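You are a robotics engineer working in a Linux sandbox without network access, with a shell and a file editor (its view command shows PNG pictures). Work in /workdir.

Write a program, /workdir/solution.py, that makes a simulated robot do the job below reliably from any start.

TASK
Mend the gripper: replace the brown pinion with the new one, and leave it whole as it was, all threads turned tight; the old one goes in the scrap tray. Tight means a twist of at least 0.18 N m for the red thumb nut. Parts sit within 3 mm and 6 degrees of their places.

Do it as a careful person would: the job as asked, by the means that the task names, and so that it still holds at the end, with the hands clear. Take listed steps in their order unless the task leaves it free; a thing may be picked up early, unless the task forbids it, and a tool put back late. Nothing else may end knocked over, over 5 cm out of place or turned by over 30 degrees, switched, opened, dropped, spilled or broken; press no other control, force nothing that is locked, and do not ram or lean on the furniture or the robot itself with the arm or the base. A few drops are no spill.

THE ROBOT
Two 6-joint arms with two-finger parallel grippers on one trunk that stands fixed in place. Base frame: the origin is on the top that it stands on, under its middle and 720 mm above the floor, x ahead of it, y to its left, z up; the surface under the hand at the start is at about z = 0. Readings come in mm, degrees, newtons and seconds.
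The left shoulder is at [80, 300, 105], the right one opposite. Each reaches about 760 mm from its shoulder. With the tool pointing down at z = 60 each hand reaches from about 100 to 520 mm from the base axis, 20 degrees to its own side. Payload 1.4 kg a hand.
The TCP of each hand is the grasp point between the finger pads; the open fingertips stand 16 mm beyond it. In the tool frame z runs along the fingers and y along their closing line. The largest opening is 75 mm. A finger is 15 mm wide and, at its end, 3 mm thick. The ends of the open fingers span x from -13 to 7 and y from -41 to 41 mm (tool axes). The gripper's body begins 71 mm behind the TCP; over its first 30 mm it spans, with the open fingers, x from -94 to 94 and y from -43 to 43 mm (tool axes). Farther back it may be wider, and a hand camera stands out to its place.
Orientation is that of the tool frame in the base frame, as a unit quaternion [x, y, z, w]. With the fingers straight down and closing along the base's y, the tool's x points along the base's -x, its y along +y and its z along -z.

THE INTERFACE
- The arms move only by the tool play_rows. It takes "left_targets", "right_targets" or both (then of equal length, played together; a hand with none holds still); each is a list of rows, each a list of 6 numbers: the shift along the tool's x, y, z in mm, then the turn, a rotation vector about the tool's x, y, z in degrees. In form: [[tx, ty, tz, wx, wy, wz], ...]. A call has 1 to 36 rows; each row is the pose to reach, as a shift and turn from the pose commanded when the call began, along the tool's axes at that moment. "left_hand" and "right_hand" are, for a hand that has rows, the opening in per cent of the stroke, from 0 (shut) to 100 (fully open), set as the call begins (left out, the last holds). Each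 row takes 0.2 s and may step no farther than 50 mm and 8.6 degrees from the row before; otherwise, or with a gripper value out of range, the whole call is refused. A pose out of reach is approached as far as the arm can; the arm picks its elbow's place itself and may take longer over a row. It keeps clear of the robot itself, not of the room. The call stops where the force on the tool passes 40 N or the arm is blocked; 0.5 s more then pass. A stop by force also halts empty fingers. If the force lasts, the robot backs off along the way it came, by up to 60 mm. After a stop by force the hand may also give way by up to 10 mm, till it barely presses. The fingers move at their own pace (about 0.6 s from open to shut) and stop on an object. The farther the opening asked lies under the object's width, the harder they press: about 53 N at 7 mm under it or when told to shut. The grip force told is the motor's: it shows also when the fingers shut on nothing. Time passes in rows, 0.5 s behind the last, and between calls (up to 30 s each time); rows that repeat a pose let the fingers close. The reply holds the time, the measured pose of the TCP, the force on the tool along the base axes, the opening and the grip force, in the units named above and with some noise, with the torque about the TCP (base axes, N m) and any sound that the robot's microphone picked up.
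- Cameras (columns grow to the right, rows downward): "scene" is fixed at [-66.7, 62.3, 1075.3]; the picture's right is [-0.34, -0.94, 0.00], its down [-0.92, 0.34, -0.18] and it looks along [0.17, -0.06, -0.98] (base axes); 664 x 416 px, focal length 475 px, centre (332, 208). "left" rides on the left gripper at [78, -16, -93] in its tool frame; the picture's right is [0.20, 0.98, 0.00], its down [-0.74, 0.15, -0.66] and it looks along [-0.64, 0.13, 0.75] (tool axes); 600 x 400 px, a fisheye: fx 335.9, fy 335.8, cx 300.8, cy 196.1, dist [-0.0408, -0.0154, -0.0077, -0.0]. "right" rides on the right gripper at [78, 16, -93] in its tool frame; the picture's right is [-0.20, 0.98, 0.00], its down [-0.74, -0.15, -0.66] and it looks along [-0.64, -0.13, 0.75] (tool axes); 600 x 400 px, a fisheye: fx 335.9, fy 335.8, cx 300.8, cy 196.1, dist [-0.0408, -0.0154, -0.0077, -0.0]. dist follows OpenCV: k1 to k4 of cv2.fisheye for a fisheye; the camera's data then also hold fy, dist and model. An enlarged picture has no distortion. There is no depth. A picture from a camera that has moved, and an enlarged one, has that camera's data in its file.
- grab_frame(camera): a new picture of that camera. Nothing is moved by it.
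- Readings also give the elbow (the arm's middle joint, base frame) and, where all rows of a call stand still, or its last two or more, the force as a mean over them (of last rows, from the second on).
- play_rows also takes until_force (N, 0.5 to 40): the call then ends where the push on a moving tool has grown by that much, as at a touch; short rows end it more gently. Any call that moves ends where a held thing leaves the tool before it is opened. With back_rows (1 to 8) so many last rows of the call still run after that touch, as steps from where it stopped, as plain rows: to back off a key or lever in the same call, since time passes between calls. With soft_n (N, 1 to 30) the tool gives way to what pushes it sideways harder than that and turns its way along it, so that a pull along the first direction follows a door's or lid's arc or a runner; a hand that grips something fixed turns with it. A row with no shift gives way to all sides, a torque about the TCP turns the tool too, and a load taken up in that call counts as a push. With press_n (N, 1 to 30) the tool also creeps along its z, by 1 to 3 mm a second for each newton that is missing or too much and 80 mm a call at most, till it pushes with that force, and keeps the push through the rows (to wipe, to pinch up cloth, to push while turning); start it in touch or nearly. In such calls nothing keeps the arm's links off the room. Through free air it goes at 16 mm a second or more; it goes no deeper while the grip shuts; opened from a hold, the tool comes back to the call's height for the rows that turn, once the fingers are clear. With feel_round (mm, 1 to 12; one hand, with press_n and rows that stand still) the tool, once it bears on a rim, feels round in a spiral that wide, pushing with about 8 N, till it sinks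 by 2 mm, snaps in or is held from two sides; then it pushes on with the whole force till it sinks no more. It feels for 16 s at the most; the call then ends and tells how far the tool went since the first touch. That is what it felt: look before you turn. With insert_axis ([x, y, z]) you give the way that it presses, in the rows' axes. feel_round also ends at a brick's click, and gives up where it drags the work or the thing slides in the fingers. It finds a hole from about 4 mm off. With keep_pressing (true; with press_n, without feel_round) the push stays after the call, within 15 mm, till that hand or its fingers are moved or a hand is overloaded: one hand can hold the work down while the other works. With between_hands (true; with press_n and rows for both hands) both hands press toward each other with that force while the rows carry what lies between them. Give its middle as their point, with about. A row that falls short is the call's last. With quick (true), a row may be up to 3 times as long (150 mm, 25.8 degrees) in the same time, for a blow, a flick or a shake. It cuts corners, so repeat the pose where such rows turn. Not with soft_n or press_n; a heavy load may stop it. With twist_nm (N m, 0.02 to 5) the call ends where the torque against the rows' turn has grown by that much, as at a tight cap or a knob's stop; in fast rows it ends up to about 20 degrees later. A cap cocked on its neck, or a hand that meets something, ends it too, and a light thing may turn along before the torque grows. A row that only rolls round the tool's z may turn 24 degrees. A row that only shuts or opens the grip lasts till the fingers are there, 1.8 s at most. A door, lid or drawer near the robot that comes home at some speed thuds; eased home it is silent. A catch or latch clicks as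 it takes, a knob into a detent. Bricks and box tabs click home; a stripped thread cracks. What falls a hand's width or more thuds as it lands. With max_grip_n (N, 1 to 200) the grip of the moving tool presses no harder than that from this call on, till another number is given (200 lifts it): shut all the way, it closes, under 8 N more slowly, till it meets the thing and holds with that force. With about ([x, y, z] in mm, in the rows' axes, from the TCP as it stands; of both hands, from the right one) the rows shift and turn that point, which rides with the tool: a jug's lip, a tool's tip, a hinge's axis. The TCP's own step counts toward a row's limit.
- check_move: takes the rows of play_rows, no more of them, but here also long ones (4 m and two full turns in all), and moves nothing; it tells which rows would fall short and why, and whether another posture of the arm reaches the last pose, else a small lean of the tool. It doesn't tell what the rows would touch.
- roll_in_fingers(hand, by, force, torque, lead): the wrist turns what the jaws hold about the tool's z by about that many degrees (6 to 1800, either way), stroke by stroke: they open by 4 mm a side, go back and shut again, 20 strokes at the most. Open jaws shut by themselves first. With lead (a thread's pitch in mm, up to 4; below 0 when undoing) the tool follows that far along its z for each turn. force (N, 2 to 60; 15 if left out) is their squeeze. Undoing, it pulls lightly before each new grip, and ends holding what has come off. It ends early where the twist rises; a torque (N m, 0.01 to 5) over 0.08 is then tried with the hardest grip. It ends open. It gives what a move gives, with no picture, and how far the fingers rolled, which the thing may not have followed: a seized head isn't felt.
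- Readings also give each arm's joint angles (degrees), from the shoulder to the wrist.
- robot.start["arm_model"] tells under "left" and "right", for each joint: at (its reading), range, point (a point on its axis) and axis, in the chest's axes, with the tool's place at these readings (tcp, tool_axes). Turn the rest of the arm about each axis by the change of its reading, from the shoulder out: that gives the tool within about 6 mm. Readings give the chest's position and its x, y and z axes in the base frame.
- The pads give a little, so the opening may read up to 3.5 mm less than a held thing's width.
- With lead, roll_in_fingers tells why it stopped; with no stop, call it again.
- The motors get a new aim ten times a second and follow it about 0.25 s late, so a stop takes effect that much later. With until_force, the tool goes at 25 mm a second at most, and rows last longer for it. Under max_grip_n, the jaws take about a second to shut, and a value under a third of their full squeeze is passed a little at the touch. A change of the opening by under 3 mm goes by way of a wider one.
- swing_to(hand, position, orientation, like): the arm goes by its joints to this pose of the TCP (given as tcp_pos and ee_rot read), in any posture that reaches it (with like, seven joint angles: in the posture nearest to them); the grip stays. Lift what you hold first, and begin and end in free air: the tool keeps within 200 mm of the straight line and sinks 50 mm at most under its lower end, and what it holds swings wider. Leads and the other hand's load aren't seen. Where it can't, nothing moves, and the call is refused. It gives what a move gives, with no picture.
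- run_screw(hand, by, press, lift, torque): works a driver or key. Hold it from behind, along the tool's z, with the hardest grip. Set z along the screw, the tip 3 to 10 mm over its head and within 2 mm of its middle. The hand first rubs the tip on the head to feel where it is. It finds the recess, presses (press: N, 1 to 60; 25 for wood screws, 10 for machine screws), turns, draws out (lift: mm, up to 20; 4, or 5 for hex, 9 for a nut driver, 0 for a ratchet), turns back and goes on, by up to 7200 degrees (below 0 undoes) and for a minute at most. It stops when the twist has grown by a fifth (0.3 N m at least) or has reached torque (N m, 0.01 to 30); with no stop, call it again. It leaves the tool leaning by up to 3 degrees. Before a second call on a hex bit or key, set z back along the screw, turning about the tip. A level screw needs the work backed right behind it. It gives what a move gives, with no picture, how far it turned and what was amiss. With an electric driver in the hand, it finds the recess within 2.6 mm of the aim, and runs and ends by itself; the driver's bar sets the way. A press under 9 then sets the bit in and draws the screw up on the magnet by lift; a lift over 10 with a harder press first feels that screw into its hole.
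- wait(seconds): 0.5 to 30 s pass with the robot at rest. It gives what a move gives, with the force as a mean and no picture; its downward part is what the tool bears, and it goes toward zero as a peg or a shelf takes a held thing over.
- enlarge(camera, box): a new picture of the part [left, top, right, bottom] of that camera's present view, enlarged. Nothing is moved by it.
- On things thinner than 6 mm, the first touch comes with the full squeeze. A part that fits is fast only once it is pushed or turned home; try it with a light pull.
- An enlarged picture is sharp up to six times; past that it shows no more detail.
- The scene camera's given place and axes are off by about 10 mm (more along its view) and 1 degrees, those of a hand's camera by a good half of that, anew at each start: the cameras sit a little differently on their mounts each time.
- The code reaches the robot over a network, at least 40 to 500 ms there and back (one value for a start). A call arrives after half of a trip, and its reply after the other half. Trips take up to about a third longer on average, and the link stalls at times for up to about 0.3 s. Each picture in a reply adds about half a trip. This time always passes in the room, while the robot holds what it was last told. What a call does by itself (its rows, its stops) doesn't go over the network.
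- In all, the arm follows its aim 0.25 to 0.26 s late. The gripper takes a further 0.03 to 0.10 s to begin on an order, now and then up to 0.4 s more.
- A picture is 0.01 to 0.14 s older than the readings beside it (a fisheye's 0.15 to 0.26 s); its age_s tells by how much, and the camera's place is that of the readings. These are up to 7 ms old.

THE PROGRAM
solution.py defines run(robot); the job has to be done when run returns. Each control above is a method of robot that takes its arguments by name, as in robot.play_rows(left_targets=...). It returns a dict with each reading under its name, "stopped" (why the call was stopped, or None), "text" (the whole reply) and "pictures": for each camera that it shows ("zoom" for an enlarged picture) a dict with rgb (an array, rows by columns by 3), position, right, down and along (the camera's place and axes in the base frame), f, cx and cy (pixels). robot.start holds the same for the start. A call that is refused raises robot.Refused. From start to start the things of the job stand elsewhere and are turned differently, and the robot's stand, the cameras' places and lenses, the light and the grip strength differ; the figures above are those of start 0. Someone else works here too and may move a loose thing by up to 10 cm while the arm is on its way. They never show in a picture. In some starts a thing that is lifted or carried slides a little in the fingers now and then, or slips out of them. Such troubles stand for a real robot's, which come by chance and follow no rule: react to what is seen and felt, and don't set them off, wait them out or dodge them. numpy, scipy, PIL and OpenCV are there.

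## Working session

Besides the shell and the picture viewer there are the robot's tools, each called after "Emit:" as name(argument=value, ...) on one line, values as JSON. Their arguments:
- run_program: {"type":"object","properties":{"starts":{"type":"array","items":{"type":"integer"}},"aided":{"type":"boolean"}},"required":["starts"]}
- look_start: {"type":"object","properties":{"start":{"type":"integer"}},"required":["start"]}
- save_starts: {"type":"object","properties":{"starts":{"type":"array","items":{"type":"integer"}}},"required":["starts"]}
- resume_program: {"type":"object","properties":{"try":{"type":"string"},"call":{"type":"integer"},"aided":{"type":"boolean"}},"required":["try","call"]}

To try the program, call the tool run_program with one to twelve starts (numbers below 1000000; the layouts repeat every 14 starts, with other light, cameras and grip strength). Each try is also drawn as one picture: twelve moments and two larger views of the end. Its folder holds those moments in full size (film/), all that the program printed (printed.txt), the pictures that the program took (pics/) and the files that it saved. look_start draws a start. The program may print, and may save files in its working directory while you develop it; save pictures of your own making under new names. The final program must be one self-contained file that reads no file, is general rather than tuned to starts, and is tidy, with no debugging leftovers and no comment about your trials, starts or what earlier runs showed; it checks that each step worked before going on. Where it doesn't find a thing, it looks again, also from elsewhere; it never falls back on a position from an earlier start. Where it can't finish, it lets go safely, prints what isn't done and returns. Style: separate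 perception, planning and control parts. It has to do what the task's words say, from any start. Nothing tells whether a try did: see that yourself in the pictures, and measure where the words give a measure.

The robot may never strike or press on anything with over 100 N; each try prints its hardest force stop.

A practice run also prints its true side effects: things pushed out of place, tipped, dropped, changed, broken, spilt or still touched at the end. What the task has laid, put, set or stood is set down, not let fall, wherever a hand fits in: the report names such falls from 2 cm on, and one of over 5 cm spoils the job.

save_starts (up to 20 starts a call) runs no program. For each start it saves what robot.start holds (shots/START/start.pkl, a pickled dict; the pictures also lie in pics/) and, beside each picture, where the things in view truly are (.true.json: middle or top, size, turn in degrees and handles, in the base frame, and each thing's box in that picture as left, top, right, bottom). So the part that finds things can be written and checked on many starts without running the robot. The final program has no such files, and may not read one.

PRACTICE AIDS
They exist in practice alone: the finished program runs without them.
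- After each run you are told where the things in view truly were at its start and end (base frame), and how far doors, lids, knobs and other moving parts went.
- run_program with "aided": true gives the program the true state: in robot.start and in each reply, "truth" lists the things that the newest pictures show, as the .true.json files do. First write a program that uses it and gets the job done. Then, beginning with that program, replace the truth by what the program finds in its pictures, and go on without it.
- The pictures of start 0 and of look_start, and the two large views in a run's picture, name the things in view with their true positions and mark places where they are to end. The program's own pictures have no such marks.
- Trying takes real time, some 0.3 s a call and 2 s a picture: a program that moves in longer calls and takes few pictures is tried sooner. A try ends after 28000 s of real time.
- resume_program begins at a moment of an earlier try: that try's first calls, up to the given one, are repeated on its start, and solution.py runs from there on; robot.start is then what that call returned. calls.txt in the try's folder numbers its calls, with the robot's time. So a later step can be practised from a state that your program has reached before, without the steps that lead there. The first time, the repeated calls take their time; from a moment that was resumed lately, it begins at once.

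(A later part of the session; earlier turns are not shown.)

Emit:
run_program(starts=[141,142,143,144,145,146,147,148,149,150,151,152], aided=false)

```text
start 141: the program ran to its end; ended at 1261 s after 868 calls; force stops 0; side effects: none; picture: runs/037_start141/film.png
truly, at the start (base frame, mm): gripper body middle [301.0, 204.0, 31.0], turned -161.0 degrees; new pinion middle [205.0, 67.0, 5.0], turned -46.0 degrees; yellow jaw middle [316.0, 198.0, 52.0], turned -161.0 degrees; yellow jaw middle [285.0, 210.0, 52.0], turned 19.0 degrees; slotted cover middle [301.0, 204.0, 53.0], turned -161.0 degrees; red thumb nut middle [355.0, 224.0, 69.0], turned -161.0 degrees; red thumb nut middle [246.0, 185.0, 69.0], turned -161.0 degrees; brown pinion middle [301.0, 204.0, 33.0], turned -161.0 degrees; leaflet middle [523.0, 154.0, 133.0], turned -91.0 degrees; scrap tray middle [193.0, 362.0, 14.0], turned -91.0 degrees
truly, at the end (base frame, mm): gripper body middle [299.0, 203.0, 31.0], turned -163.0 degrees; new pinion middle [298.0, 203.0, 33.0], turned -74.0 degrees; yellow jaw middle [313.0, 196.0, 52.0], turned -163.0 degrees; yellow jaw middle [284.0, 210.0, 52.0], turned 16.0 degrees; slotted cover middle [299.0, 204.0, 53.0], turned -163.0 degrees; red thumb nut middle [354.0, 220.0, 69.0], turned 158.0 degrees; red thumb nut middle [243.0, 186.0, 69.0], turned 118.0 degrees; brown pinion middle [195.0, 360.0, 9.0], turned -46.0 degrees; grip scrap top [195.0, 360.0, 4.0], turned -91.0 degrees; scrap tray middle [195.0, 360.0, 14.0], turned -91.0 degrees; leaflet middle [523.0, 154.0, 133.0], turned -91.0 degrees
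A thumb nut is turned tight, with a twist of 0.42 N m as read.
A thumb nut is turned tight, with a twist of 0.39 N m as read.
The gripper is mended, and the brown pinion is in the scrap tray.

start 142: the program ran to its end; ended at 1303 s after 878 calls; force stops 0; side effects: none; picture: runs/037_start142/film.png
truly, at the start (base frame, mm): gripper body middle [71.0, -521.0, 31.0], turned -91.0 degrees; new pinion middle [-45.0, -566.0, 5.0], turned -111.0 degrees; yellow jaw middle [82.0, -508.0, 52.0], turned -91.0 degrees; yellow jaw middle [60.0, -533.0, 52.0], turned 89.0 degrees; slotted cover middle [71.0, -521.0, 53.0], turned -91.0 degrees; red thumb nut middle [71.0, -463.0, 69.0], turned -91.0 degrees; red thumb nut middle [70.0, -579.0, 69.0], turned -91.0 degrees; grip scrap top [233.0, -145.0, 4.0], turned -86.0 degrees; leaflet middle [429.0, -351.0, 133.0], turned -100.0 degrees; scrap tray middle [233.0, -145.0, 14.0], turned -86.0 degrees
truly, at the end (base frame, mm): gripper body middle [65.0, -522.0, 31.0], turned -98.0 degrees; new pinion middle [65.0, -522.0, 33.0], turned -8.0 degrees; yellow jaw middle [78.0, -511.0, 52.0], turned -97.0 degrees; yellow jaw middle [53.0, -532.0, 52.0], turned 82.0 degrees; slotted cover middle [66.0, -521.0, 53.0], turned -97.0 degrees; red thumb nut middle [73.0, -464.0, 69.0], turned 178.0 degrees; red thumb nut middle [58.0, -579.0, 69.0], turned -133.0 degrees; brown pinion middle [233.0, -146.0, 9.0], turned -40.0 degrees; grip scrap top [233.0, -145.0, 4.0], turned -86.0 degrees; leaflet middle [429.0, -351.0, 133.0], turned -100.0 degrees; scrap tray middle [233.0, -145.0, 14.0], turned -86.0 degrees
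A setback while trying to take out the thumb nut: the arm stopped (stopped in row 4 (right hand): the held thing left the tool; the commanded pose is now the measured one).
A thumb nut is turned tight, with a twist of 0.46 N m as read.
A thumb nut is turned tight, with a twist of 0.37 N m as read.
The gripper is mended, and the brown pinion is in the scrap tray.

start 143: the program ran to its end; ended at 1445 s after 869 calls; force stops 0; side effects: none; picture: runs/037_start143/film.png
truly, at the start (base frame, mm): gripper body middle [231.0, -352.0, 31.0], turned -56.0 degrees; new pinion middle [43.0, -434.0, 5.0], turned -107.0 degrees; yellow jaw middle [233.0, -336.0, 52.0], turned -56.0 degrees; yellow jaw middle [228.0, -369.0, 52.0], turned 124.0 degrees; slotted cover middle [231.0, -352.0, 53.0], turned -56.0 degrees; red thumb nut middle [198.0, -304.0, 69.0], turned -56.0 degrees; red thumb nut middle [263.0, -400.0, 69.0], turned -56.0 degrees; brown pinion middle [231.0, -352.0, 33.0], turned -56.0 degrees; grip scrap top [294.0, -127.0, 4.0], turned 102.0 degrees; leaflet middle [535.0, -217.0, 133.0], turned -89.0 degrees; scrap tray middle [294.0, -127.0, 14.0], turned 102.0 degrees
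truly, at the end (base frame, mm): gripper body middle [250.0, -357.0, 31.0], turned -54.0 degrees; new pinion middle [250.0, -357.0, 33.0], turned 34.0 degrees; yellow jaw middle [251.0, -340.0, 52.0], turned -55.0 degrees; yellow jaw middle [247.0, -373.0, 52.0], turned 126.0 degrees; slotted cover middle [249.0, -356.0, 53.0], turned -55.0 degrees; red thumb nut middle [216.0, -310.0, 69.0], turned -133.0 degrees; red thumb nut middle [284.0, -404.0, 69.0], turned -133.0 degrees; brown pinion middle [294.0, -127.0, 9.0], turned -33.0 degrees; grip scrap top [294.0, -127.0, 4.0], turned 102.0 degrees; scrap tray middle [294.0, -127.0, 14.0], turned 102.0 degrees; leaflet middle [535.0, -217.0, 133.0], turned -89.0 degrees
A setback while trying to lay the new pinion ready: the arm stopped (out of reach).
A thumb nut is turned tight, with a twist of 0.35 N m as read.
A thumb nut is turned tight, with a twist of 0.36 N m as read.
The gripper is mended, and the brown pinion is in the scrap tray.

start 144: the program ran to its end; ended at 1180 s after 807 calls; force stops 0; side effects: none; picture: runs/037_start144/film.png
truly, at the start (base frame, mm): gripper body middle [217.0, -350.0, 31.0], turned -118.0 degrees; new pinion middle [235.0, -560.0, 5.0], turned -5.0 degrees; yellow jaw middle [233.0, -345.0, 52.0], turned -118.0 degrees; yellow jaw middle [202.0, -356.0, 52.0], turned 62.0 degrees; slotted cover middle [217.0, -350.0, 53.0], turned -118.0 degrees; red thumb nut middle [245.0, -299.0, 69.0], turned -118.0 degrees; red thumb nut middle [190.0, -401.0, 69.0], turned -118.0 degrees; brown pinion middle [217.0, -350.0, 33.0], turned -118.0 degrees; grip scrap top [115.0, 76.0, 4.0], turned -83.0 degrees; leaflet middle [451.0, -411.0,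 133.0], turned -80.0 degrees; scrap tray middle [115.0, 76.0, 14.0], turned -83.0 degrees
truly, at the end (base frame, mm): gripper body middle [217.0, -350.0, 31.0], turned -120.0 degrees; new pinion middle [217.0, -350.0, 33.0], turned 59.0 degrees; yellow jaw middle [233.0, -344.0, 52.0], turned -120.0 degrees; yellow jaw middle [201.0, -355.0, 52.0], turned 60.0 degrees; slotted cover middle [217.0, -350.0, 53.0], turned -120.0 degrees; red thumb nut middle [246.0, -299.0, 69.0], turned 164.0 degrees; red thumb nut middle [188.0, -400.0, 69.0], turned -110.0 degrees; brown pinion middle [117.0, 75.0, 9.0], turned -68.0 degrees; grip scrap top [115.0, 76.0, 4.0], turned -83.0 degrees; leaflet middle [451.0, -411.0, 133.0], turned -80.0 degrees; scrap tray middle [115.0, 76.0, 14.0], turned -83.0 degrees
A thumb nut is turned tight, with a twist of 0.36 N m as read.
A thumb nut is turned tight, with a twist of 0.41 N m as read.
The gripper is mended, and the brown pinion is in the scrap tray.

start 145: the program ran to its end; ended at 1356 s after 883 calls; force stops 0; side effects: none; picture: runs/037_start145/film.png
truly, at the start (base frame, mm): gripper body middle [303.0, 194.0, 31.0], turned -113.0 degrees; new pinion middle [95.0, -166.0, 5.0], turned -2.0 degrees; yellow jaw middle [318.0, 201.0, 52.0], turned -113.0 degrees; yellow jaw middle [288.0, 186.0, 52.0], turned 67.0 degrees; slotted cover middle [303.0, 194.0, 53.0], turned -113.0 degrees; red thumb nut middle [326.0, 247.0, 69.0], turned -113.0 degrees; red thumb nut middle [280.0, 140.0, 69.0], turned -113.0 degrees; brown pinion middle [303.0, 194.0, 33.0], turned -113.0 degrees; grip scrap top [183.0, 433.0, 4.0], turned -102.0 degrees; leaflet middle [519.0, 277.0, 133.0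], turned -90.0 degrees; scrap tray middle [183.0, 433.0, 14.0], turned -102.0 degrees
truly, at the end (base frame, mm): gripper body middle [302.0, 195.0, 31.0], turned -115.0 degrees; new pinion middle [302.0, 195.0, 33.0], turned -25.0 degrees; yellow jaw middle [317.0, 201.0, 52.0], turned -115.0 degrees; yellow jaw middle [287.0, 189.0, 52.0], turned 65.0 degrees; slotted cover middle [302.0, 195.0, 53.0], turned -115.0 degrees; red thumb nut middle [327.0, 247.0, 69.0], turned -153.0 degrees; red thumb nut middle [277.0, 142.0, 69.0], turned 160.0 degrees; brown pinion middle [184.0, 432.0, 9.0], turned -27.0 degrees; grip scrap top [183.0, 433.0, 4.0], turned -102.0 degrees; scrap tray middle [183.0, 433.0, 14.0], turned -102.0 degrees; leaflet middle [519.0, 277.0, 133.0], turned -90.0 degrees
A thumb nut is turned tight, with a twist of 0.36 N m as read.
A thumb nut is turned tight, with a twist of 0.48 N m as read.
The gripper is mended, and the brown pinion is in the scrap tray.

start 146: the program ran to its end; ended at 1471 s after 889 calls; force stops 0; side effects: none; picture: runs/037_start146/film.png
truly, at the start (base frame, mm): gripper body middle [181.0, -101.0, 31.0], turned -30.0 degrees; new pinion middle [204.0, -294.0, 5.0], turned 51.0 degrees; yellow jaw middle [175.0, -85.0, 52.0], turned -30.0 degrees; yellow jaw middle [186.0, -116.0, 52.0], turned 150.0 degrees; slotted cover middle [181.0, -101.0, 53.0], turned -30.0 degrees; red thumb nut middle [130.0, -72.0, 69.0], turned -30.0 degrees; red thumb nut middle [231.0, -129.0, 69.0], turned -30.0 degrees; brown pinion middle [181.0, -101.0, 33.0], turned -30.0 degrees; leaflet middle [397.0, -228.0, 133.0], turned -90.0 degrees; scrap tray middle [126.0, 154.0, 14.0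], turned -119.0 degrees
truly, at the end (base frame, mm): gripper body middle [177.0, -103.0, 31.0], turned -34.0 degrees; new pinion middle [177.0, -102.0, 33.0], turned 144.0 degrees; yellow jaw middle [173.0, -86.0, 52.0], turned -34.0 degrees; yellow jaw middle [180.0, -118.0, 52.0], turned 146.0 degrees; slotted cover middle [177.0, -103.0, 53.0], turned -34.0 degrees; red thumb nut middle [129.0, -70.0, 69.0], turned 16.0 degrees; red thumb nut middle [225.0, -135.0, 69.0], turned -70.0 degrees; brown pinion middle [127.0, 155.0, 9.0], turned -74.0 degrees; grip scrap top [126.0, 154.0, 4.0], turned -119.0 degrees; leaflet middle [397.0, -228.0, 133.0], turned -90.0 degrees; scrap tray middle [126.0, 154.0, 14.0], turned -119.0 degrees
A thumb nut is turned tight, with a twist of 0.52 N m as read.
A thumb nut is turned tight, with a twist of 0.39 N m as read.
The gripper is mended, and the brown pinion is in the scrap tray.

start 147: the program ran to its end; ended at 1612 s after 903 calls; force stops 0; side effects: none; picture: runs/037_start147/film.png
truly, at the start (base frame, mm): gripper body middle [246.0, 227.0, 31.0], turned -60.0 degrees; new pinion middle [128.0, -57.0, 5.0], turned -136.0 degrees; yellow jaw middle [249.0, 244.0, 52.0], turned -60.0 degrees; yellow jaw middle [243.0, 211.0, 52.0], turned 120.0 degrees; slotted cover middle [246.0, 227.0, 53.0], turned -60.0 degrees; red thumb nut middle [217.0, 278.0, 69.0], turned -60.0 degrees; red thumb nut middle [275.0, 177.0, 69.0], turned -60.0 degrees; brown pinion middle [246.0, 227.0, 33.0], turned -60.0 degrees; grip scrap top [221.0, 532.0, 4.0], turned -75.0 degrees; leaflet middle [472.0, 328.0, 133.0], turned -81.0 degrees; scrap tray middle [221.0, 532.0, 14.0], turned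 -75.0 degrees
truly, at the end (base frame, mm): gripper body middle [244.0, 226.0, 31.0], turned -60.0 degrees; new pinion middle [244.0, 226.0, 33.0], turned -62.0 degrees; yellow jaw middle [248.0, 242.0, 52.0], turned -60.0 degrees; yellow jaw middle [240.0, 210.0, 52.0], turned 121.0 degrees; slotted cover middle [245.0, 226.0, 53.0], turned -60.0 degrees; red thumb nut middle [215.0, 276.0, 69.0], turned -142.0 degrees; red thumb nut middle [273.0, 176.0, 69.0], turned -132.0 degrees; brown pinion middle [223.0, 531.0, 9.0], turned -30.0 degrees; grip scrap top [221.0, 531.0, 4.0], turned -75.0 degrees; leaflet middle [472.0, 328.0, 133.0], turned -81.0 degrees; scrap tray middle [221.0, 531.0, 14.0], turned -75.0 degrees
A thumb nut is turned tight, with a twist of 0.43 N m as read.
A thumb nut is turned tight, with a twist of 0.35 N m as read.
The gripper is mended, and the brown pinion is in the scrap tray.

start 148: the program ran to its end; ended at 2079 s after 1182 calls; force stops 0; side effects: none; picture: runs/037_start148/film.png
truly, at the start (base frame, mm): gripper body middle [141.0, -106.0, 31.0], turned -47.0 degrees; new pinion middle [231.0, -220.0, 5.0], turned 114.0 degrees; yellow jaw middle [141.0, -89.0, 52.0], turned -47.0 degrees; yellow jaw middle [142.0, -123.0, 52.0], turned 133.0 degrees; slotted cover middle [141.0, -106.0, 53.0], turned -47.0 degrees; red thumb nut middle [102.0, -64.0, 69.0], turned -47.0 degrees; red thumb nut middle [181.0, -148.0, 69.0], turned -47.0 degrees; brown pinion middle [141.0, -106.0, 33.0], turned -47.0 degrees; grip scrap top [119.0, 94.0, 4.0], turned -108.0 degrees; leaflet middle [482.0, -109.0, 133.0], turned -104.0 degrees; scrap tray middle [119.0, 94.0, 14.0], turned -108.0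 degrees
truly, at the end (base frame, mm): gripper body middle [143.0, -98.0, 31.0], turned -35.0 degrees; new pinion middle [143.0, -98.0, 33.0], turned -127.0 degrees; yellow jaw middle [139.0, -82.0, 52.0], turned -35.0 degrees; yellow jaw middle [146.0, -113.0, 52.0], turned 145.0 degrees; slotted cover middle [143.0, -98.0, 53.0], turned -35.0 degrees; red thumb nut middle [212.0, -22.0, 16.0], turned -94.0 degrees; red thumb nut middle [190.0, -131.0, 69.0], turned -110.0 degrees; brown pinion middle [116.0, 93.0, 9.0], turned -93.0 degrees; grip scrap top [119.0, 92.0, 4.0], turned -108.0 degrees; scrap tray middle [119.0, 92.0, 14.0], turned -108.0 degrees; leaflet middle [482.0, -109.0, 133.0], turned -104.0 degrees
A setback while trying to take out the jaw: the arm stopped (out of reach).
A setback while trying to take out the jaw: the arm stopped (out of reach).
A thumb nut is turned tight, with a twist of 0.34 N m as read.
A setback while trying to put in the thumb nut: the thumb nut sticks on its way down.
A setback while trying to put in the thumb nut: the thumb nut doesn't go in.
A setback while trying to put in the thumb nut: the thumb nut sticks on its way down.
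A setback while trying to put in the thumb nut: the thumb nut sticks on its way down.
A setback while trying to put in the thumb nut: the thumb nut sticks on its way down.
A setback while trying to put in the thumb nut: the thumb nut doesn't go in.
Stopped: could not put in the thumb nut: the thumb nut doesn't go in.
Not done: put in the thumb nut

start 149: the program ran to its end; ended at 1187 s after 919 calls; force stops 0; side effects: none; picture: runs/037_start149/film.png
truly, at the start (base frame, mm): gripper body middle [122.0, -476.0, 31.0], turned -167.0 degrees; new pinion middle [147.0, -311.0, 5.0], turned 115.0 degrees; yellow jaw middle [137.0, -484.0, 52.0], turned -167.0 degrees; yellow jaw middle [108.0, -468.0, 52.0], turned 13.0 degrees; slotted cover middle [122.0, -476.0, 53.0], turned -167.0 degrees; red thumb nut middle [179.0, -464.0, 69.0], turned -167.0 degrees; red thumb nut middle [66.0, -489.0, 69.0], turned -167.0 degrees; brown pinion middle [122.0, -476.0, 33.0], turned -167.0 degrees; leaflet middle [419.0, -292.0, 133.0], turned -83.0 degrees; scrap tray middle [69.0, -160.0, 14.0], turned 150.0 degrees
truly, at the end (base frame, mm): gripper body middle [119.0, -473.0, 31.0], turned -163.0 degrees; new pinion middle [119.0, -473.0, 33.0], turned 104.0 degrees; yellow jaw middle [121.0, -472.0, 46.0], turned -165.0 degrees; yellow jaw middle [105.0, -466.0, 52.0], turned 17.0 degrees; slotted cover middle [62.0, -609.0, 8.0], turned 0.0 degrees; red thumb nut middle [207.0, -580.0, 11.0], turned -175.0 degrees; red thumb nut middle [-10.0, -519.0, 16.0], turned 139.0 degrees; scrap tray middle [69.0, -160.0, 14.0], turned 150.0 degrees; leaflet middle [419.0, -292.0, 133.0], turned -83.0 degrees
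A setback while trying to put in the cover: the arm stopped (stopped in row 10 (right hand): the held thing left the tool; the commanded pose is now the measured one).
A setback while trying to pick up the cover, which lies astray: a pose was out of reach.
A setback while trying to put in the cover: the cover doesn't go in.
A setback while trying to put in the cover: the cover sticks on its way down.
A setback while trying to put in the cover: the cover doesn't go in.
A setback while trying to put in the cover: the cover doesn't go in.
Stopped: could not put in the cover: the cover doesn't go in.
Not done: put in the cover; put in the thumb nut; put in the thumb nut

start 150: the program ran to its end; ended at 1203 s after 810 calls; force stops 0; side effects: none; picture: runs/037_start150/film.png
truly, at the start (base frame, mm): gripper body middle [109.0, -530.0, 31.0], turned -35.0 degrees; new pinion middle [26.0, -690.0, 5.0], turned -105.0 degrees; yellow jaw middle [105.0, -513.0, 52.0], turned -35.0 degrees; yellow jaw middle [113.0, -546.0, 52.0], turned 145.0 degrees; slotted cover middle [109.0, -530.0, 53.0], turned -35.0 degrees; red thumb nut middle [62.0, -496.0, 69.0], turned -35.0 degrees; red thumb nut middle [156.0, -563.0, 69.0], turned -35.0 degrees; grip scrap top [282.0, -97.0, 4.0], turned -85.0 degrees; leaflet middle [381.0, -438.0, 133.0], turned -104.0 degrees; scrap tray middle [282.0, -97.0, 14.0], turned -85.0 degrees
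truly, at the end (base frame, mm): gripper body middle [109.0, -527.0, 31.0], turned -32.0 degrees; new pinion middle [108.0, -527.0, 33.0], turned -122.0 degrees; yellow jaw middle [104.0, -512.0, 52.0], turned -31.0 degrees; yellow jaw middle [113.0, -543.0, 52.0], turned 149.0 degrees; slotted cover middle [109.0, -527.0, 53.0], turned -32.0 degrees; red thumb nut middle [59.0, -497.0, 69.0], turned -111.0 degrees; red thumb nut middle [158.0, -557.0, 69.0], turned -112.0 degrees; brown pinion middle [281.0, -98.0, 9.0], turned 111.0 degrees; grip scrap top [282.0, -97.0, 4.0], turned -85.0 degrees; leaflet middle [381.0, -438.0, 133.0], turned -104.0 degrees; scrap tray middle [282.0, -97.0, 14.0], turned -85.0 degrees
A thumb nut is turned tight, with a twist of 0.37 N m as read.
A thumb nut is turned tight, with a twist of 0.41 N m as read.
The gripper is mended, and the brown pinion is in the scrap tray.

start 151: the program ran to its end; ended at 1229 s after 822 calls; force stops 0; side effects: none; picture: runs/037_start151/film.png
truly, at the start (base frame, mm): gripper body middle [203.0, 215.0, 31.0], turned -95.0 degrees; new pinion middle [95.0, 134.0, 5.0], turned -104.0 degrees; yellow jaw middle [215.0, 227.0, 52.0], turned -95.0 degrees; yellow jaw middle [191.0, 204.0, 52.0], turned 85.0 degrees; slotted cover middle [203.0, 215.0, 53.0], turned -95.0 degrees; red thumb nut middle [207.0, 273.0, 69.0], turned -95.0 degrees; red thumb nut middle [198.0, 158.0, 69.0], turned -95.0 degrees; brown pinion middle [203.0, 215.0, 33.0], turned -95.0 degrees; grip scrap top [156.0, 456.0, 4.0], turned -113.0 degrees; leaflet middle [430.0, 294.0, 133.0], turned -69.0 degrees; scrap tray middle [156.0, 456.0, 14.0], turned -113.0 degrees
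truly, at the end (base frame, mm): gripper body middle [202.0, 214.0, 31.0], turned -94.0 degrees; new pinion middle [202.0, 214.0, 33.0], turned -7.0 degrees; yellow jaw middle [214.0, 226.0, 52.0], turned -94.0 degrees; yellow jaw middle [190.0, 204.0, 52.0], turned 86.0 degrees; slotted cover middle [202.0, 214.0, 53.0], turned -94.0 degrees; red thumb nut middle [207.0, 272.0, 69.0], turned -175.0 degrees; red thumb nut middle [198.0, 157.0, 69.0], turned -128.0 degrees; brown pinion middle [156.0, 457.0, 9.0], turned -9.0 degrees; grip scrap top [156.0, 457.0, 4.0], turned -113.0 degrees; leaflet middle [430.0, 294.0, 133.0], turned -69.0 degrees; scrap tray middle [156.0, 457.0, 14.0], turned -113.0 degrees
A thumb nut is turned tight, with a twist of 0.40 N m as read.
A thumb nut is turned tight, with a twist of 0.35 N m as read.
The gripper is mended, and the brown pinion is in the scrap tray.

start 152: the program ran to its end; ended at 1288 s after 902 calls; force stops 0; side effects: none; picture: runs/037_start152/film.png
truly, at the start (base frame, mm): gripper body middle [179.0, 201.0, 31.0], turned -80.0 degrees; new pinion middle [119.0, 66.0, 5.0], turned 21.0 degrees; yellow jaw middle [188.0, 216.0, 52.0], turned -80.0 degrees; yellow jaw middle [171.0, 187.0, 52.0], turned 100.0 degrees; slotted cover middle [179.0, 201.0, 53.0], turned -80.0 degrees; red thumb nut middle [169.0, 258.0, 69.0], turned -80.0 degrees; red thumb nut middle [190.0, 144.0, 69.0], turned -80.0 degrees; brown pinion middle [179.0, 201.0, 33.0], turned -80.0 degrees; grip scrap top [238.0, 420.0, 4.0], turned -132.0 degrees; scrap tray middle [238.0, 420.0, 14.0], turned -132.0 degrees; leaflet middle [487.0, 369.0, 133.0], turned -104.0 degrees
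truly, at the end (base frame, mm): gripper body middle [208.0, 189.0, 31.0], turned -84.0 degrees; new pinion middle [208.0, 189.0, 33.0], turned 93.0 degrees; yellow jaw middle [217.0, 202.0, 52.0], turned -85.0 degrees; yellow jaw middle [198.0, 176.0, 52.0], turned 96.0 degrees; slotted cover middle [207.0, 189.0, 53.0], turned -84.0 degrees; red thumb nut middle [202.0, 246.0, 69.0], turned -119.0 degrees; red thumb nut middle [213.0, 131.0, 69.0], turned -167.0 degrees; brown pinion middle [237.0, 418.0, 9.0], turned -27.0 degrees; grip scrap top [238.0, 420.0, 4.0], turned -132.0 degrees; scrap tray middle [238.0, 420.0, 14.0], turned -132.0 degrees; leaflet middle [487.0, 369.0, 133.0], turned -104.0 degrees
A thumb nut is turned tight, with a twist of 0.34 N m as read.
A thumb nut is turned tight, with a twist of 0.45 N m as read.
The gripper is mended, and the brown pinion is in the scrap tray.
```

```bash
cd /workdir && md5sum solution.py && ls runs | tail -15 && wc -l src/* && cat runs/037_start148/printed.txt | head -60
```

```text
bcbb4739ef2d09b9b6d94d65111fc7c5  solution.py
036_start137
036_start138
036_start140
037_start141
037_start142
037_start143
037_start144
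037_start145
037_start146
037_start147
037_start148
037_start149
037_start150
037_start151
037_start152
      0 src/__pycache__
    249 src/a_geometry.py
    213 src/b_parts.py
    243 src/c_view.py
    169 src/d_kinematics.py
    353 src/e_finding.py
    248 src/f_arm.py
    264 src/g_planning.py
    190 src/h_looking.py
    494 src/i_handling.py
    259 src/j_screwing.py
    243 src/k_job.py
   2925 totalwc: src/__pycache__: Is a directory
```

```bash
cd /workdir && cat src/i_handling.py
```

```text
from h_looking import *  # DEV


# =============================================================================
# Control: picking, placing and fitting
# =============================================================================

class Handler:
    """What one hand can do with the parts."""

    HOVER = 35.0
    RESTING = np.array([-75.0, -15, 78, 84, 62, 90])
    NUDGES = ((0, 0), (0, 0), (0.8, 0), (-0.8, 0), (0, 0.8), (0, -0.8))

    def __init__(self, arm, site):
        self.arm, self.site = arm, site
        self.eye, self.planner = Eye(arm, site), Planner(arm, site)
        self.sights = []
        self.calibrated = False

    def survey(self):
        """Lift the hand from where it starts and look over its side of the bench."""
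        arm = self.arm
        x, y, z = arm.tool[:3, 3] - 70 * arm.chain.outward(arm.tool[:3, 3])
        arm.move(hand_at(x, y, z + 12, heading_of(arm.tool)))
        self.sights = self.eye.sweep()

    def calibrate(self, thing):
        """Learn the errors of arm and camera from the fingers, and from a thing seen from several sides."""
        arm, eye = self.arm, self.eye
        views, misses, fingers_known = [(0, 170), (0, 125), (-55, 130), (55, 130)], 0, False
        again = False
        while views:
            joints = self.planner.viewpoint(thing, *views[0])
            if joints is not None:
                self.travel(joints)
                if not fingers_known and eye.check_fingers(arm.FULL_OPENING):
                    fingers_known = True
                    eye.check_fingers(26)
                    arm.grip(arm.FULL_OPENING)
                again = eye.close_look(thing, 14 if again else 30, again)
                if not again and misses < 4:
                    misses += 1
                    self.search(thing)
                    continue
                self.calibrated |= again and fingers_known
            views.pop(0)
        note('cal', arm.calibration.state, 'friction', arm.friction)  # DEV
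        if not self.calibrated:
            raise Setback(f"the {thing.name} and the fingers don't show clearly")

    def travel(self, goal, opening=None):
        """Go over all obstacles to these joint readings."""
        if goal is None:
            raise Setback("a pose was out of reach")
        for stop in self.planner.route(goal, max(self.arm.opening, opening or 0)):
            self.arm.swing(stop, opening=opening)
            opening = None

    def rise(self, height, step=8.0):
        """Go straight up to this height, as far as the wrist allows without leaning."""
        tool = self.arm.tool
        for lift in np.arange(height - tool[2, 3], 0, -5):
            if self.chain_allows(pose((0, 0, lift)) @ tool):
                return self.arm.move(pose((0, 0, lift)) @ tool, step, free=False)

    def chain_allows(self, tool, margin=2.5):
        return self.arm.chain.within_limits(self.arm.joints_for(tool, self.arm.joints), margin)

    def lift_clear(self, tool, height, radius=np.inf):
        """Go to a tool pose at another height, or as high in any pose; if the robot is in the way, make room first."""
        arm, planner = self.arm, self.planner
        for _ in range(3):
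            joints = planner.raised(tool, height, radius)
            if joints is not None and planner.passable(planner.route(joints, arm.opening)):
                return self.travel(joints)
            if planner.passable([planner.shrugged(height)]):
                return arm.swing(planner.shrugged(height))
            position = arm.tool[:3, 3]
            shift = np.clip(np.mean(planner.COMFORT) - arm.chain.radius(position), -50, 50)
            arm.swing(arm.joints_for(pose(shift * arm.chain.outward(position) + (0, 0, 15)) @ arm.tool, arm.joints))
        raise Setback("the hand can't get clear")

    def go_aloft(self):
        """Leave for the height from which the bench is surveyed."""
        x, y, z = self.arm.tool[:3, 3]
        if z < 220:
            self.lift_clear(hand_at(x, y, 0, self.arm.chain.bearing((x, y))), 230, 190)

    def retire(self):
        """Get the arm out of the other one's way."""
        if np.abs(self.arm.joints - self.RESTING).max() > 5:
            self.go_aloft()
            self.arm.swing(np.array([self.arm.joints[0], *self.eye.HIGH_UP]))
            self.arm.swing(np.array([self.RESTING[0], *self.eye.HIGH_UP]))
            self.arm.swing(self.RESTING)

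    def look_down_on(self, thing, turn=0, height=150):
        """Go to where the camera has a thing's place before it, if the arm can."""
        joints = self.planner.viewpoint(thing, turn, height + thing.pose[2, 3])
        if joints is not None:
            self.travel(joints, None if self.site.held else 65)
        return joints is not None

    def outlooks(self, thing):
        """Yields sights: from here, then from over a thing's last place, then from all round."""
        eye = self.eye
        yield [eye.whole()]
        for turn, height in ((0, 190), (70, 170), (-70, 170)):
            if thing.pose is not None and self.look_down_on(thing, turn, height):
                yield [eye.whole()]
        for stance, bearings in ((eye.HIGH_UP, (35, 0, -35, -70, -105, -140)),
                                 (eye.OTHER_WAY, (-70, -35, 0, 35, 70, 95))):
            self.go_aloft()
            sights = eye.sweep(stance, bearings)
            self.site.map_bench(sights, 0 if self.calibrated else self.site.DOUBT)
            yield sights

    def search(self, thing):
        """Find a thing that isn't where it was: standing, or, if it is a part, lying anyhow."""
        site, last, checked = self.site, thing.pose, []
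        for sights in self.outlooks(thing):
            found = site.spot(thing, sights)
            if found is not None and (thing.seat is None or last is None):
                if thing is site.body and last is not None and distance(found, last) > 20:
                    site.home = None
                thing.pose = found
                return
            places = [found]
            if thing.seat is not None and last is not None:
                places += [Traces(site, thing, sight.view, sight.camera, sight.screen).place(last, 260)
                           for sight in sights]
            for place in places:
                if place is not None and sum(distance(place, other) < 25 for other in checked) < 2:
                    thing.pose = place
                    if self.look_down_on(thing, 60 * (len(checked) % 2)):
                        if self.eye.close_look(thing, 30):
                            return
                    elif place is found and site.spot(thing, sights, self.eye.SURE - 0.05) is not None:
                        return
                    thing.pose = last
                    checked.append(place)
        raise Setback(f"the {thing.name} is nowhere to be seen")

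    def approach(self, thing, plan):
        """Hover over the tool pose that plan() gives on a thing with an opening, and see the thing from there."""
        for _ in range(5):
            grip, opening = plan()
            before = thing.pose
            self.travel(self.planner.hover(thing.pose @ grip, self.HOVER), opening)
            if not self.eye.close_look(thing):
                self.search(thing)
            elif distance(before, thing.pose) < 10 and angle_between(before, thing.pose) < 24:
                return
        raise Setback(f"the {thing.name} can't be pinned down")

    def choose_grip(self, part):
        """Settle the grip with which the hand takes a part out of the gripper, or puts it in."""
        body, opening = self.site.body, part.kind.opening
        options = [(0.2 * rank * (part.kind is JAW), body.pose @ part.seat @ grip, opening, grip)
                   for rank, grip in enumerate(part.kind.grips)]
        grip = self.planner.choose(options, self.HOVER, body)
        if grip is None:
            raise Setback(f"the {part.name}'s seat is out of reach")
        part.grip = grip
        return grip

    def approach_seat(self, part):
        """Hover over a part in the gripper, ready to grip it."""
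        self.approach(self.site.body, lambda: (part.seat @ self.choose_grip(part), part.kind.opening))

    def close_on(self, part, tool, width):
        """From the hover, grip a part where it has that width."""
        arm, before, near = self.arm, self.arm.opening, tool @ flat(z=-15)
        arm.move(near, 10)
        if arm.gap_to(near) > 10:
            raise Setback(f"something is in the way to the {part.name}")
        arm.settle(near, across=0.9, height=2, turn=0.8, tries=3)
        arm.move(tool, 4, free=False)
        if arm.gap_to(tool) > 4:    # the fingertips may have met the ground
            tool = pose((0, 0, 2)) @ tool
            arm.move(near, 5, free=False)
            arm.move(tool, 4, free=False)
            if arm.gap_to(tool) > 5:
                raise Setback(f"the fingers don't get round the {part.name}")
        arm.settle(tool, across=1.6, height=0.9, turn=1.5, tries=2)
        note('   close_on', difference(tool, arm.tool))  # DEV
        if not arm.shut_on(width):
            missed = arm.opening
            arm.grip(before)
            raise Setback(f"the fingers shut to {missed:.0f} mm on the {part.name}")

    def take(self, part):
        """The part now goes with the hand."""
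        part.in_hand = inverse(self.arm.tool) @ self.site.pose_of(part)
        part.pose, part.fitted, part.width = None, None, self.arm.opening

    def check_held(self, part):
        if not (self.arm.holds(part.width) and self.eye.measure_held(part)):
            raise Setback(f"the {part.name} doesn't sit right in the fingers")

    def holds_well(self, part):
        """Whether the part sits in the fingers so that it can go into the gripper."""
        for grip in (part.grip, *part.kind.grips):
            tool = self.site.body.pose @ part.seat @ grip
            for turn in part.kind.turns:
                in_hand = part.in_hand @ flat(yaw=turn)
                if (angle_between(in_hand, inverse(grip)) < 11 and np.linalg.norm(six(in_hand @ grip)[:3]) < 7
                        and self.planner.reachable(tool, self.HOVER, part.kind.opening)):
                    part.in_hand = in_hand
                    return True
        return False

    def pull_out(self, part):
        """Lift a part out of the gripper."""
        site, arm = self.site, self.arm
        self.approach_seat(part)
        if not self.eye.measure_fitted(part):
            part.fitted = part.seat
        self.close_on(part, site.pose_of(part) @ part.grip, part.kind.width)
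        self.take(part)
        start = arm.tool
        for lift in np.arange(5, part.kind.catches[0] + 9, 5):
            arm.move(pose((0, 0, lift)) @ start, 2.5, free=False)
        self.check_held(part)

    def pick_up(self, part, wanted=None):
        """Lift a loose part: by the wanted grip if it stands free for that, else by any."""
        arm, body, kind, choice = self.arm, self.site.body, part.kind, None

        def plan():
            nonlocal choice
            grip = None if wanted is None else self.planner.usual_grip(part, wanted, self.HOVER)
            choice = grip, kind.width, kind.opening
            if grip is None:
                spare = min(kind.spare, 11)
                options = [(cost, part.pose @ grip, width + spare, (grip, width, width + spare))
                           for cost, grip, width in self.planner.grips_for(part, spare)]
                choice = self.planner.choose(options, self.HOVER, part)
            if choice is None:
                raise OutOfReach(f"the {part.name} is out of reach")
            note('   pick', part.name, 'tilt %.0f lean %.0f slant %.0f width %.0f' % (tilt_of(part.pose), tilt_of(part.pose @ choice[0] @ DOWN), tilt_of(choice[0] @ DOWN), choice[1]), choice[0][:3, 3])  # DEV
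            return choice[0], choice[2]

        self.approach(part, plan)
        self.close_on(part, part.pose @ choice[0], choice[1])
        start, lay, stood = arm.tool, part.pose, body.pose
        self.take(part)
        arm.move(pose((0, 0, 8)) @ start @ flat(z=-12), 6, free=False)
        if distance(lay, stood) < 75 and self.eye.track_body() and body.pose[2, 3] > stood[2, 3] + 4:
            arm.move(start, 2, free=False)
            body.pose, part.pose, part.in_hand = stood, lay, None
            raise Setback(f"the whole gripper comes along with the {part.name}")
        self.check_held(part)

    def shift_body(self, plan):
        """Lift the whole gripper a little by its cover and stand it in the pose that plan() gives, if any."""
        arm, body, cover = self.arm, self.site.body, self.site.cover
        self.approach_seat(cover)
        place = plan()
        if place is None:
            return
        self.close_on(cover, body.pose @ cover.seat @ cover.grip, cover.kind.width)
        arm.shut_on(cover.kind.width, 60)
        start, in_hand = arm.tool, inverse(arm.tool) @ body.pose
        goal = levelled(place) @ inverse(levelled(body.pose)) @ start
        try:
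            for lift in range(4, 27, 4):    # the arm sags under the weight
                arm.move(pose((0, 0, lift)) @ start, 2, free=False)
                if arm.tool[2, 3] - start[2, 3] > 5:
                    break
            arm.move(pose((0, 0, lift)) @ goal, 3, free=False)
            note('   shift', lift, difference(goal, arm.tool), arm.force, tstr(arm.robot.truth))  # DEV
            arm.move(pose((0, 0, 4)) @ goal, 2, free=False)
            arm.move(goal, 1.5, free=False)
        finally:
            body.pose = levelled(arm.tool @ in_hand)
        self.let_go(cover, 12)
        if not self.eye.close_look(body, 40):
            self.search(body)

    def touch_down(self, tool):
        """From the hover, lower what is held till it bears; False if it meets something too early."""
        arm = self.arm
        doubt = min(3 * arm.calibration.height_doubt(arm.joints), 15)
        slack = 2.4 * max(arm.chain.radius(tool[:3, 3]) / 280, 1)     # by which the hand may trail in free air
        arm.move(pose((0, 0, 10 + doubt)) @ tool, 6)
        if arm.gap_to(pose((0, 0, 10 + doubt)) @ tool) > 10:
            return False
        arm.settle(pose((0, 0, 10 + doubt)) @ tool, across=3, height=2, turn=0.7, tries=2)
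        for height in np.arange(3 + doubt, -14 - doubt, -2):
            arm.move(pose((0, 0, height)) @ tool, 2, free=False)
            bearing = arm.tool[2, 3] - tool[2, 3]
            if bearing - height > slack * (1 if bearing < 2.5 else 1.8):
                note('   touch at %.1f doubt %.1f' % (bearing, doubt), arm.force)  # DEV
                return bearing < 5 + doubt
        return False

    def let_go(self, part, margin):
        """Open the fingers by a margin and back off; the caller says where the part now is."""
        arm = self.arm
        arm.grip(min(arm.opening + margin, arm.FULL_OPENING))
        part.in_hand = None
        start = arm.tool
        for gap in (7, 18):
            if self.chain_allows(start @ flat(z=-gap), 1.3):
                arm.move(start @ flat(z=-gap), 4)
        hover = self.planner.hover(start, self.HOVER)
        arm.swing(self.planner.shrugged(start[2, 3] + self.HOVER) if hover is None else hover)

    def put_down(self, part, shared=False):
        """Stand the held part on a free spot of the bench; with shared, on one that both hands reach."""
        refused = []
        while len(refused) < 3:
            place = self.planner.parking(part, refused, shared)
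            self.travel(self.planner.hover(place @ self.planner.stance(part) @ inverse(part.in_hand), 22))
            self.check_held(part)
            tool = place @ self.planner.stance(part) @ inverse(part.in_hand)
            if self.touch_down(tool):
                part.pose = self.arm.tool @ part.in_hand
                part.pose[2, 3] -= apply(part.pose, part.shape.corners)[:, 2].min()
                self.let_go(part, 14)
                if not self.eye.close_look(part):
                    self.search(part)
                return
            refused.append(place)
            self.rise(tool[2, 3] + 40)
        raise Setback(f"the {part.name} finds no footing")

    def scrap(self, part):
        """Lay the held part in the tray."""
        tray, grip = self.site.tray, None

        def plan():
            nonlocal grip
            grips = [(0.3 * abs(lean) + 0.2 * abs(shift), flat(shift, 0, TRAY_FLOOR + 17) @ hand_at(0, 0, 0, yaw, lean))
                     for lean in (0, 10, -10, 20, 30) for shift in (0, 20, -20) for yaw in range(0, 360, 30)]
            options = [(cost, tray.pose @ other, 44, other) for cost, other in grips]
            grip = self.planner.choose(options, self.HOVER + 15, tray)
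            if grip is None:
                raise OutOfReach("the tray is out of reach")
            return pose((0, 0, 15)) @ grip, None

        self.approach(tray, plan)
        self.check_held(part)
        tool = tray.pose @ grip
        tool[2, 3] += TRAY_FLOOR - apply(tool @ part.in_hand, part.shape.corners)[:, 2].min()
        if not self.touch_down(tool):
            raise Setback("the tray's floor isn't where it should be")
        part.pose = flat(z=TRAY_FLOOR) @ levelled(self.arm.tool @ part.in_hand)
        self.let_go(part, 8)
        self.rise(70)
        if not (self.eye.close_look(part) and self.site.in_tray(part.pose[:3, 3], -12)):
            raise Setback(f"the {part.name} doesn't show in the tray")

    def watch(self, part):
        """One picture of both the gripper and the part that is to go in."""
        if not self.eye.track_body():
            raise Setback("the gripper isn't where it was")
        if not self.eye.measure_held(part, fresh=False):
            raise Setback(f"the {part.name} doesn't sit right in the fingers")

    def sink(self, tool):
        """Go down to the pose; whether the hand got there."""
        self.arm.move(tool, 1.2, free=False)
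        note('   sink', difference(tool, self.arm.tool), self.arm.force, tstr(self.arm.robot.truth, ('gripper body', 'new pinion', 'yellow jaw', 'slotted cover', 'red thumb nut')))  # DEV
        return self.arm.tool[2, 3] - tool[2, 3]

    def over_seat(self, part, seat, height, nudge=(0, 0)):
        """The tool's pose that has the held part at a height over a seat in the gripper."""
        return self.site.body.pose @ flat(*nudge, height) @ seat @ inverse(part.in_hand)

    def feel_stud(self, nut, seat, foot):
        """Set the held nut on its stud with the rim round its hole; the height of its foot there."""
        arm, catch = self.arm, nut.kind.catches[0]
        arm.shut_on(nut.width, 60)
        arm.move(self.over_seat(nut, seat, catch + 5), 3)
        self.watch(nut)
        aside = 5.3 * (inverse(self.site.body.pose) @ arm.tool)[:2, 1]
        arm.settle(self.over_seat(nut, seat, catch + 4, aside), foot, across=0.7, height=1, turn=0.8, tries=4)
        for height in np.arange(catch + 1, catch - 8, -1.3):
            if self.sink(self.over_seat(nut, seat, height, aside)) > 2.8:
                return apply(arm.tool, foot)[2]
        raise Setback("the stud can't be felt")

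    def correct_depth(self, part, seat, height):
        """One picture tells depth poorly: shift the held part along the line of sight to a height known by touch."""
        tool = self.arm.tool
        error = height - (inverse(self.site.body.pose @ seat) @ tool @ part.in_hand)[2, 3]
        sight = part.in_hand[:3, 3] - self.arm.calibration.mount()[:3, 3]
        part.in_hand = pose(sight * np.clip(error, -3, 3) / (tool[2, :3] @ sight)) @ part.in_hand
        note('   depth error %.2f' % error)  # DEV

    def pass_catch(self, part, seat, catch):
        """Line the held part up over something that it may catch on, and lower it past."""
        arm, foot, depth = self.arm, part.in_hand[:3, 3], min(catch + 2, 4.5)
        felt = self.feel_stud(part, seat, foot) if part.kind is NUT else None
        for nudge in self.NUDGES:
            if felt is None:
                arm.move(self.over_seat(part, seat, catch + 2), 3, free=catch == part.kind.catches[0])
            else:
                arm.move(pose((0, 0, felt + 2.5 - apply(arm.tool, foot)[2])) @ arm.tool, 1.5, free=False)
            self.watch(part)
            if felt is not None:
                self.correct_depth(part, seat, catch + apply(arm.tool, foot)[2] - felt)
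            arm.settle(self.over_seat(part, seat, catch + 1.5, nudge), part.in_hand[:3, 3],
                       across=0.35, height=0.8, turn=0.45, tries=6)
            note('   settled', difference(self.over_seat(part, seat, catch + 1.5, nudge), arm.tool, part.in_hand[:3, 3]))  # DEV
            sunk = depth - self.sink(self.over_seat(part, seat, catch - depth, nudge))
            note('   sunk %.2f' % sunk, 'felt %.2f' % (felt - apply(arm.tool, foot)[2]) if felt else '')  # DEV
            if sunk > 1.75 if felt is None else apply(arm.tool, foot)[2] < felt - 1.25:
                return
            felt = apply(arm.tool, foot)[2] if felt is None else felt
        raise Setback(f"the {part.name} doesn't go in")

    def lower_into(self, part, seat):
        """Carry the held part over its seat, look at the gripper past it, and bring it down."""
        arm, body, catches = self.arm, self.site.body, part.kind.catches
        aside = pose((0, -62 * np.sign(CAMERA_MOUNT[arm.side][1, 3]) * (part.kind is COVER), 0))
        clear = max(catches[0] + 18, self.site.assembly().corners[:, 2].max() + 8 - seat[2, 3])
        self.approach(body, lambda: (inverse(body.pose) @ self.over_seat(part, seat, clear - self.HOVER) @ aside, None))
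        self.check_held(part)
        arm.move(self.over_seat(part, seat, catches[0] + 12))
        for catch in catches:
            self.pass_catch(part, seat, catch)
        for height in (*np.arange(catches[-1] - 7, 0, -4), -2):
            if self.sink(self.over_seat(part, seat, height)) > (6 if height > 0 else 3.8):
                raise Setback(f"the {part.name} sticks on its way down")

    def fit_in(self, part):
        """Put the held part in the gripper, let go and see that it sits right."""
        site, seat = self.site, part.seat
        if part.kind is JAW:
            seat = seat @ flat(np.clip(-0.26 * wrap(yaw_of(site.new.fitted), 30), -0.5, 1))
        self.lower_into(part, seat)
        part.fitted = seat
        self.let_go(part, 7)
        if not (self.eye.track_body(part) and self.eye.measure_fitted(part)):
            raise Setback(f"the {part.name} doesn't show in its seat")
        if not self.sits_right(part):
            raise Setback(f"the {part.name} sits askew")

    @staticmethod
    def sits_right(part):
        off = six(inverse(part.seat) @ part.fitted)
        return np.linalg.norm(off[:2]) < 2.6 and abs(off[2]) < 3 and np.abs(off[3:]).max() < 5

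    def get_clear(self):
        """After a setback: let go of what isn't being carried, and back off."""
        arm, held = self.arm, self.site.held
        if held:
            arm.shut_on(held.width)
            if not arm.holds(held.width):
                held.pose, held.in_hand, held = levelled(arm.tool @ held.in_hand), None, None
        if not held and arm.squeeze > 5:
            arm.grip(min(arm.opening + 10, arm.FULL_OPENING))
        start = arm.tool
        if start[2, 3] < 120:
            self.rise(start[2, 3] + 12, 3)
            self.lift_clear(start, max(start[2, 3] + 25, 125 if not held else 0))

    def find_body(self):
        """See the whole gripper from above, wherever the hand has left it."""
        body, home = self.site.body, self.site.home
        self.look_down_on(body, 0, 170)
        if not self.eye.close_look(body, 25):
            self.search(body)
        self.site.home = home

    def find_again(self, part):
        """Find out where a part that isn't held has got to: into its seat, or anywhere else in any pose."""
        site, eye, body = self.site, self.eye, self.site.body
        last, was_in = site.pose_of(part), part.fitted is not None
        if distance(last, body.pose) < 130:
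            part.pose, part.fitted = None, part.seat if was_in else None
            self.look_down_on(body, 0, 170)
            if not eye.close_look(body, 25):
                part.fitted = None if was_in else part.seat
                if not eye.close_look(body, 25):
                    found = site.spot(body, [eye.whole()])
                    body.pose = body.pose if found is None else found
            if was_in or distance(last, body.pose @ part.seat) < 15:
                last = body.pose @ part.seat
        part.pose, part.fitted = last, None
        self.look_down_on(part, 0, 125)
        if not eye.close_look(part, 35):
            self.search(part)
        for other in site.nuts if part.kind is NUT else ():     # a nut fits either stud
            if other.fitted is None and distance(part.pose, body.pose @ other.seat) < 6:
                part.seat, other.seat = other.seat, part.seat
        off = six(part.kind.nearest(inverse(body.pose @ part.seat) @ part.pose, np.eye(4)))
        note('   found', part.name, part.pose[:3, 3], 'tilt %.0f' % tilt_of(part.pose), 'off seat', off, tstr(self.arm.robot.truth, None))  # DEV
        if np.linalg.norm(off[:2]) < 6 and -5 < off[2] < (10 if part.kind is NUT else 4) and np.abs(off[3:5]).max() < 8:
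            part.pose, part.fitted = None, part.seat @ unsix(off)
```

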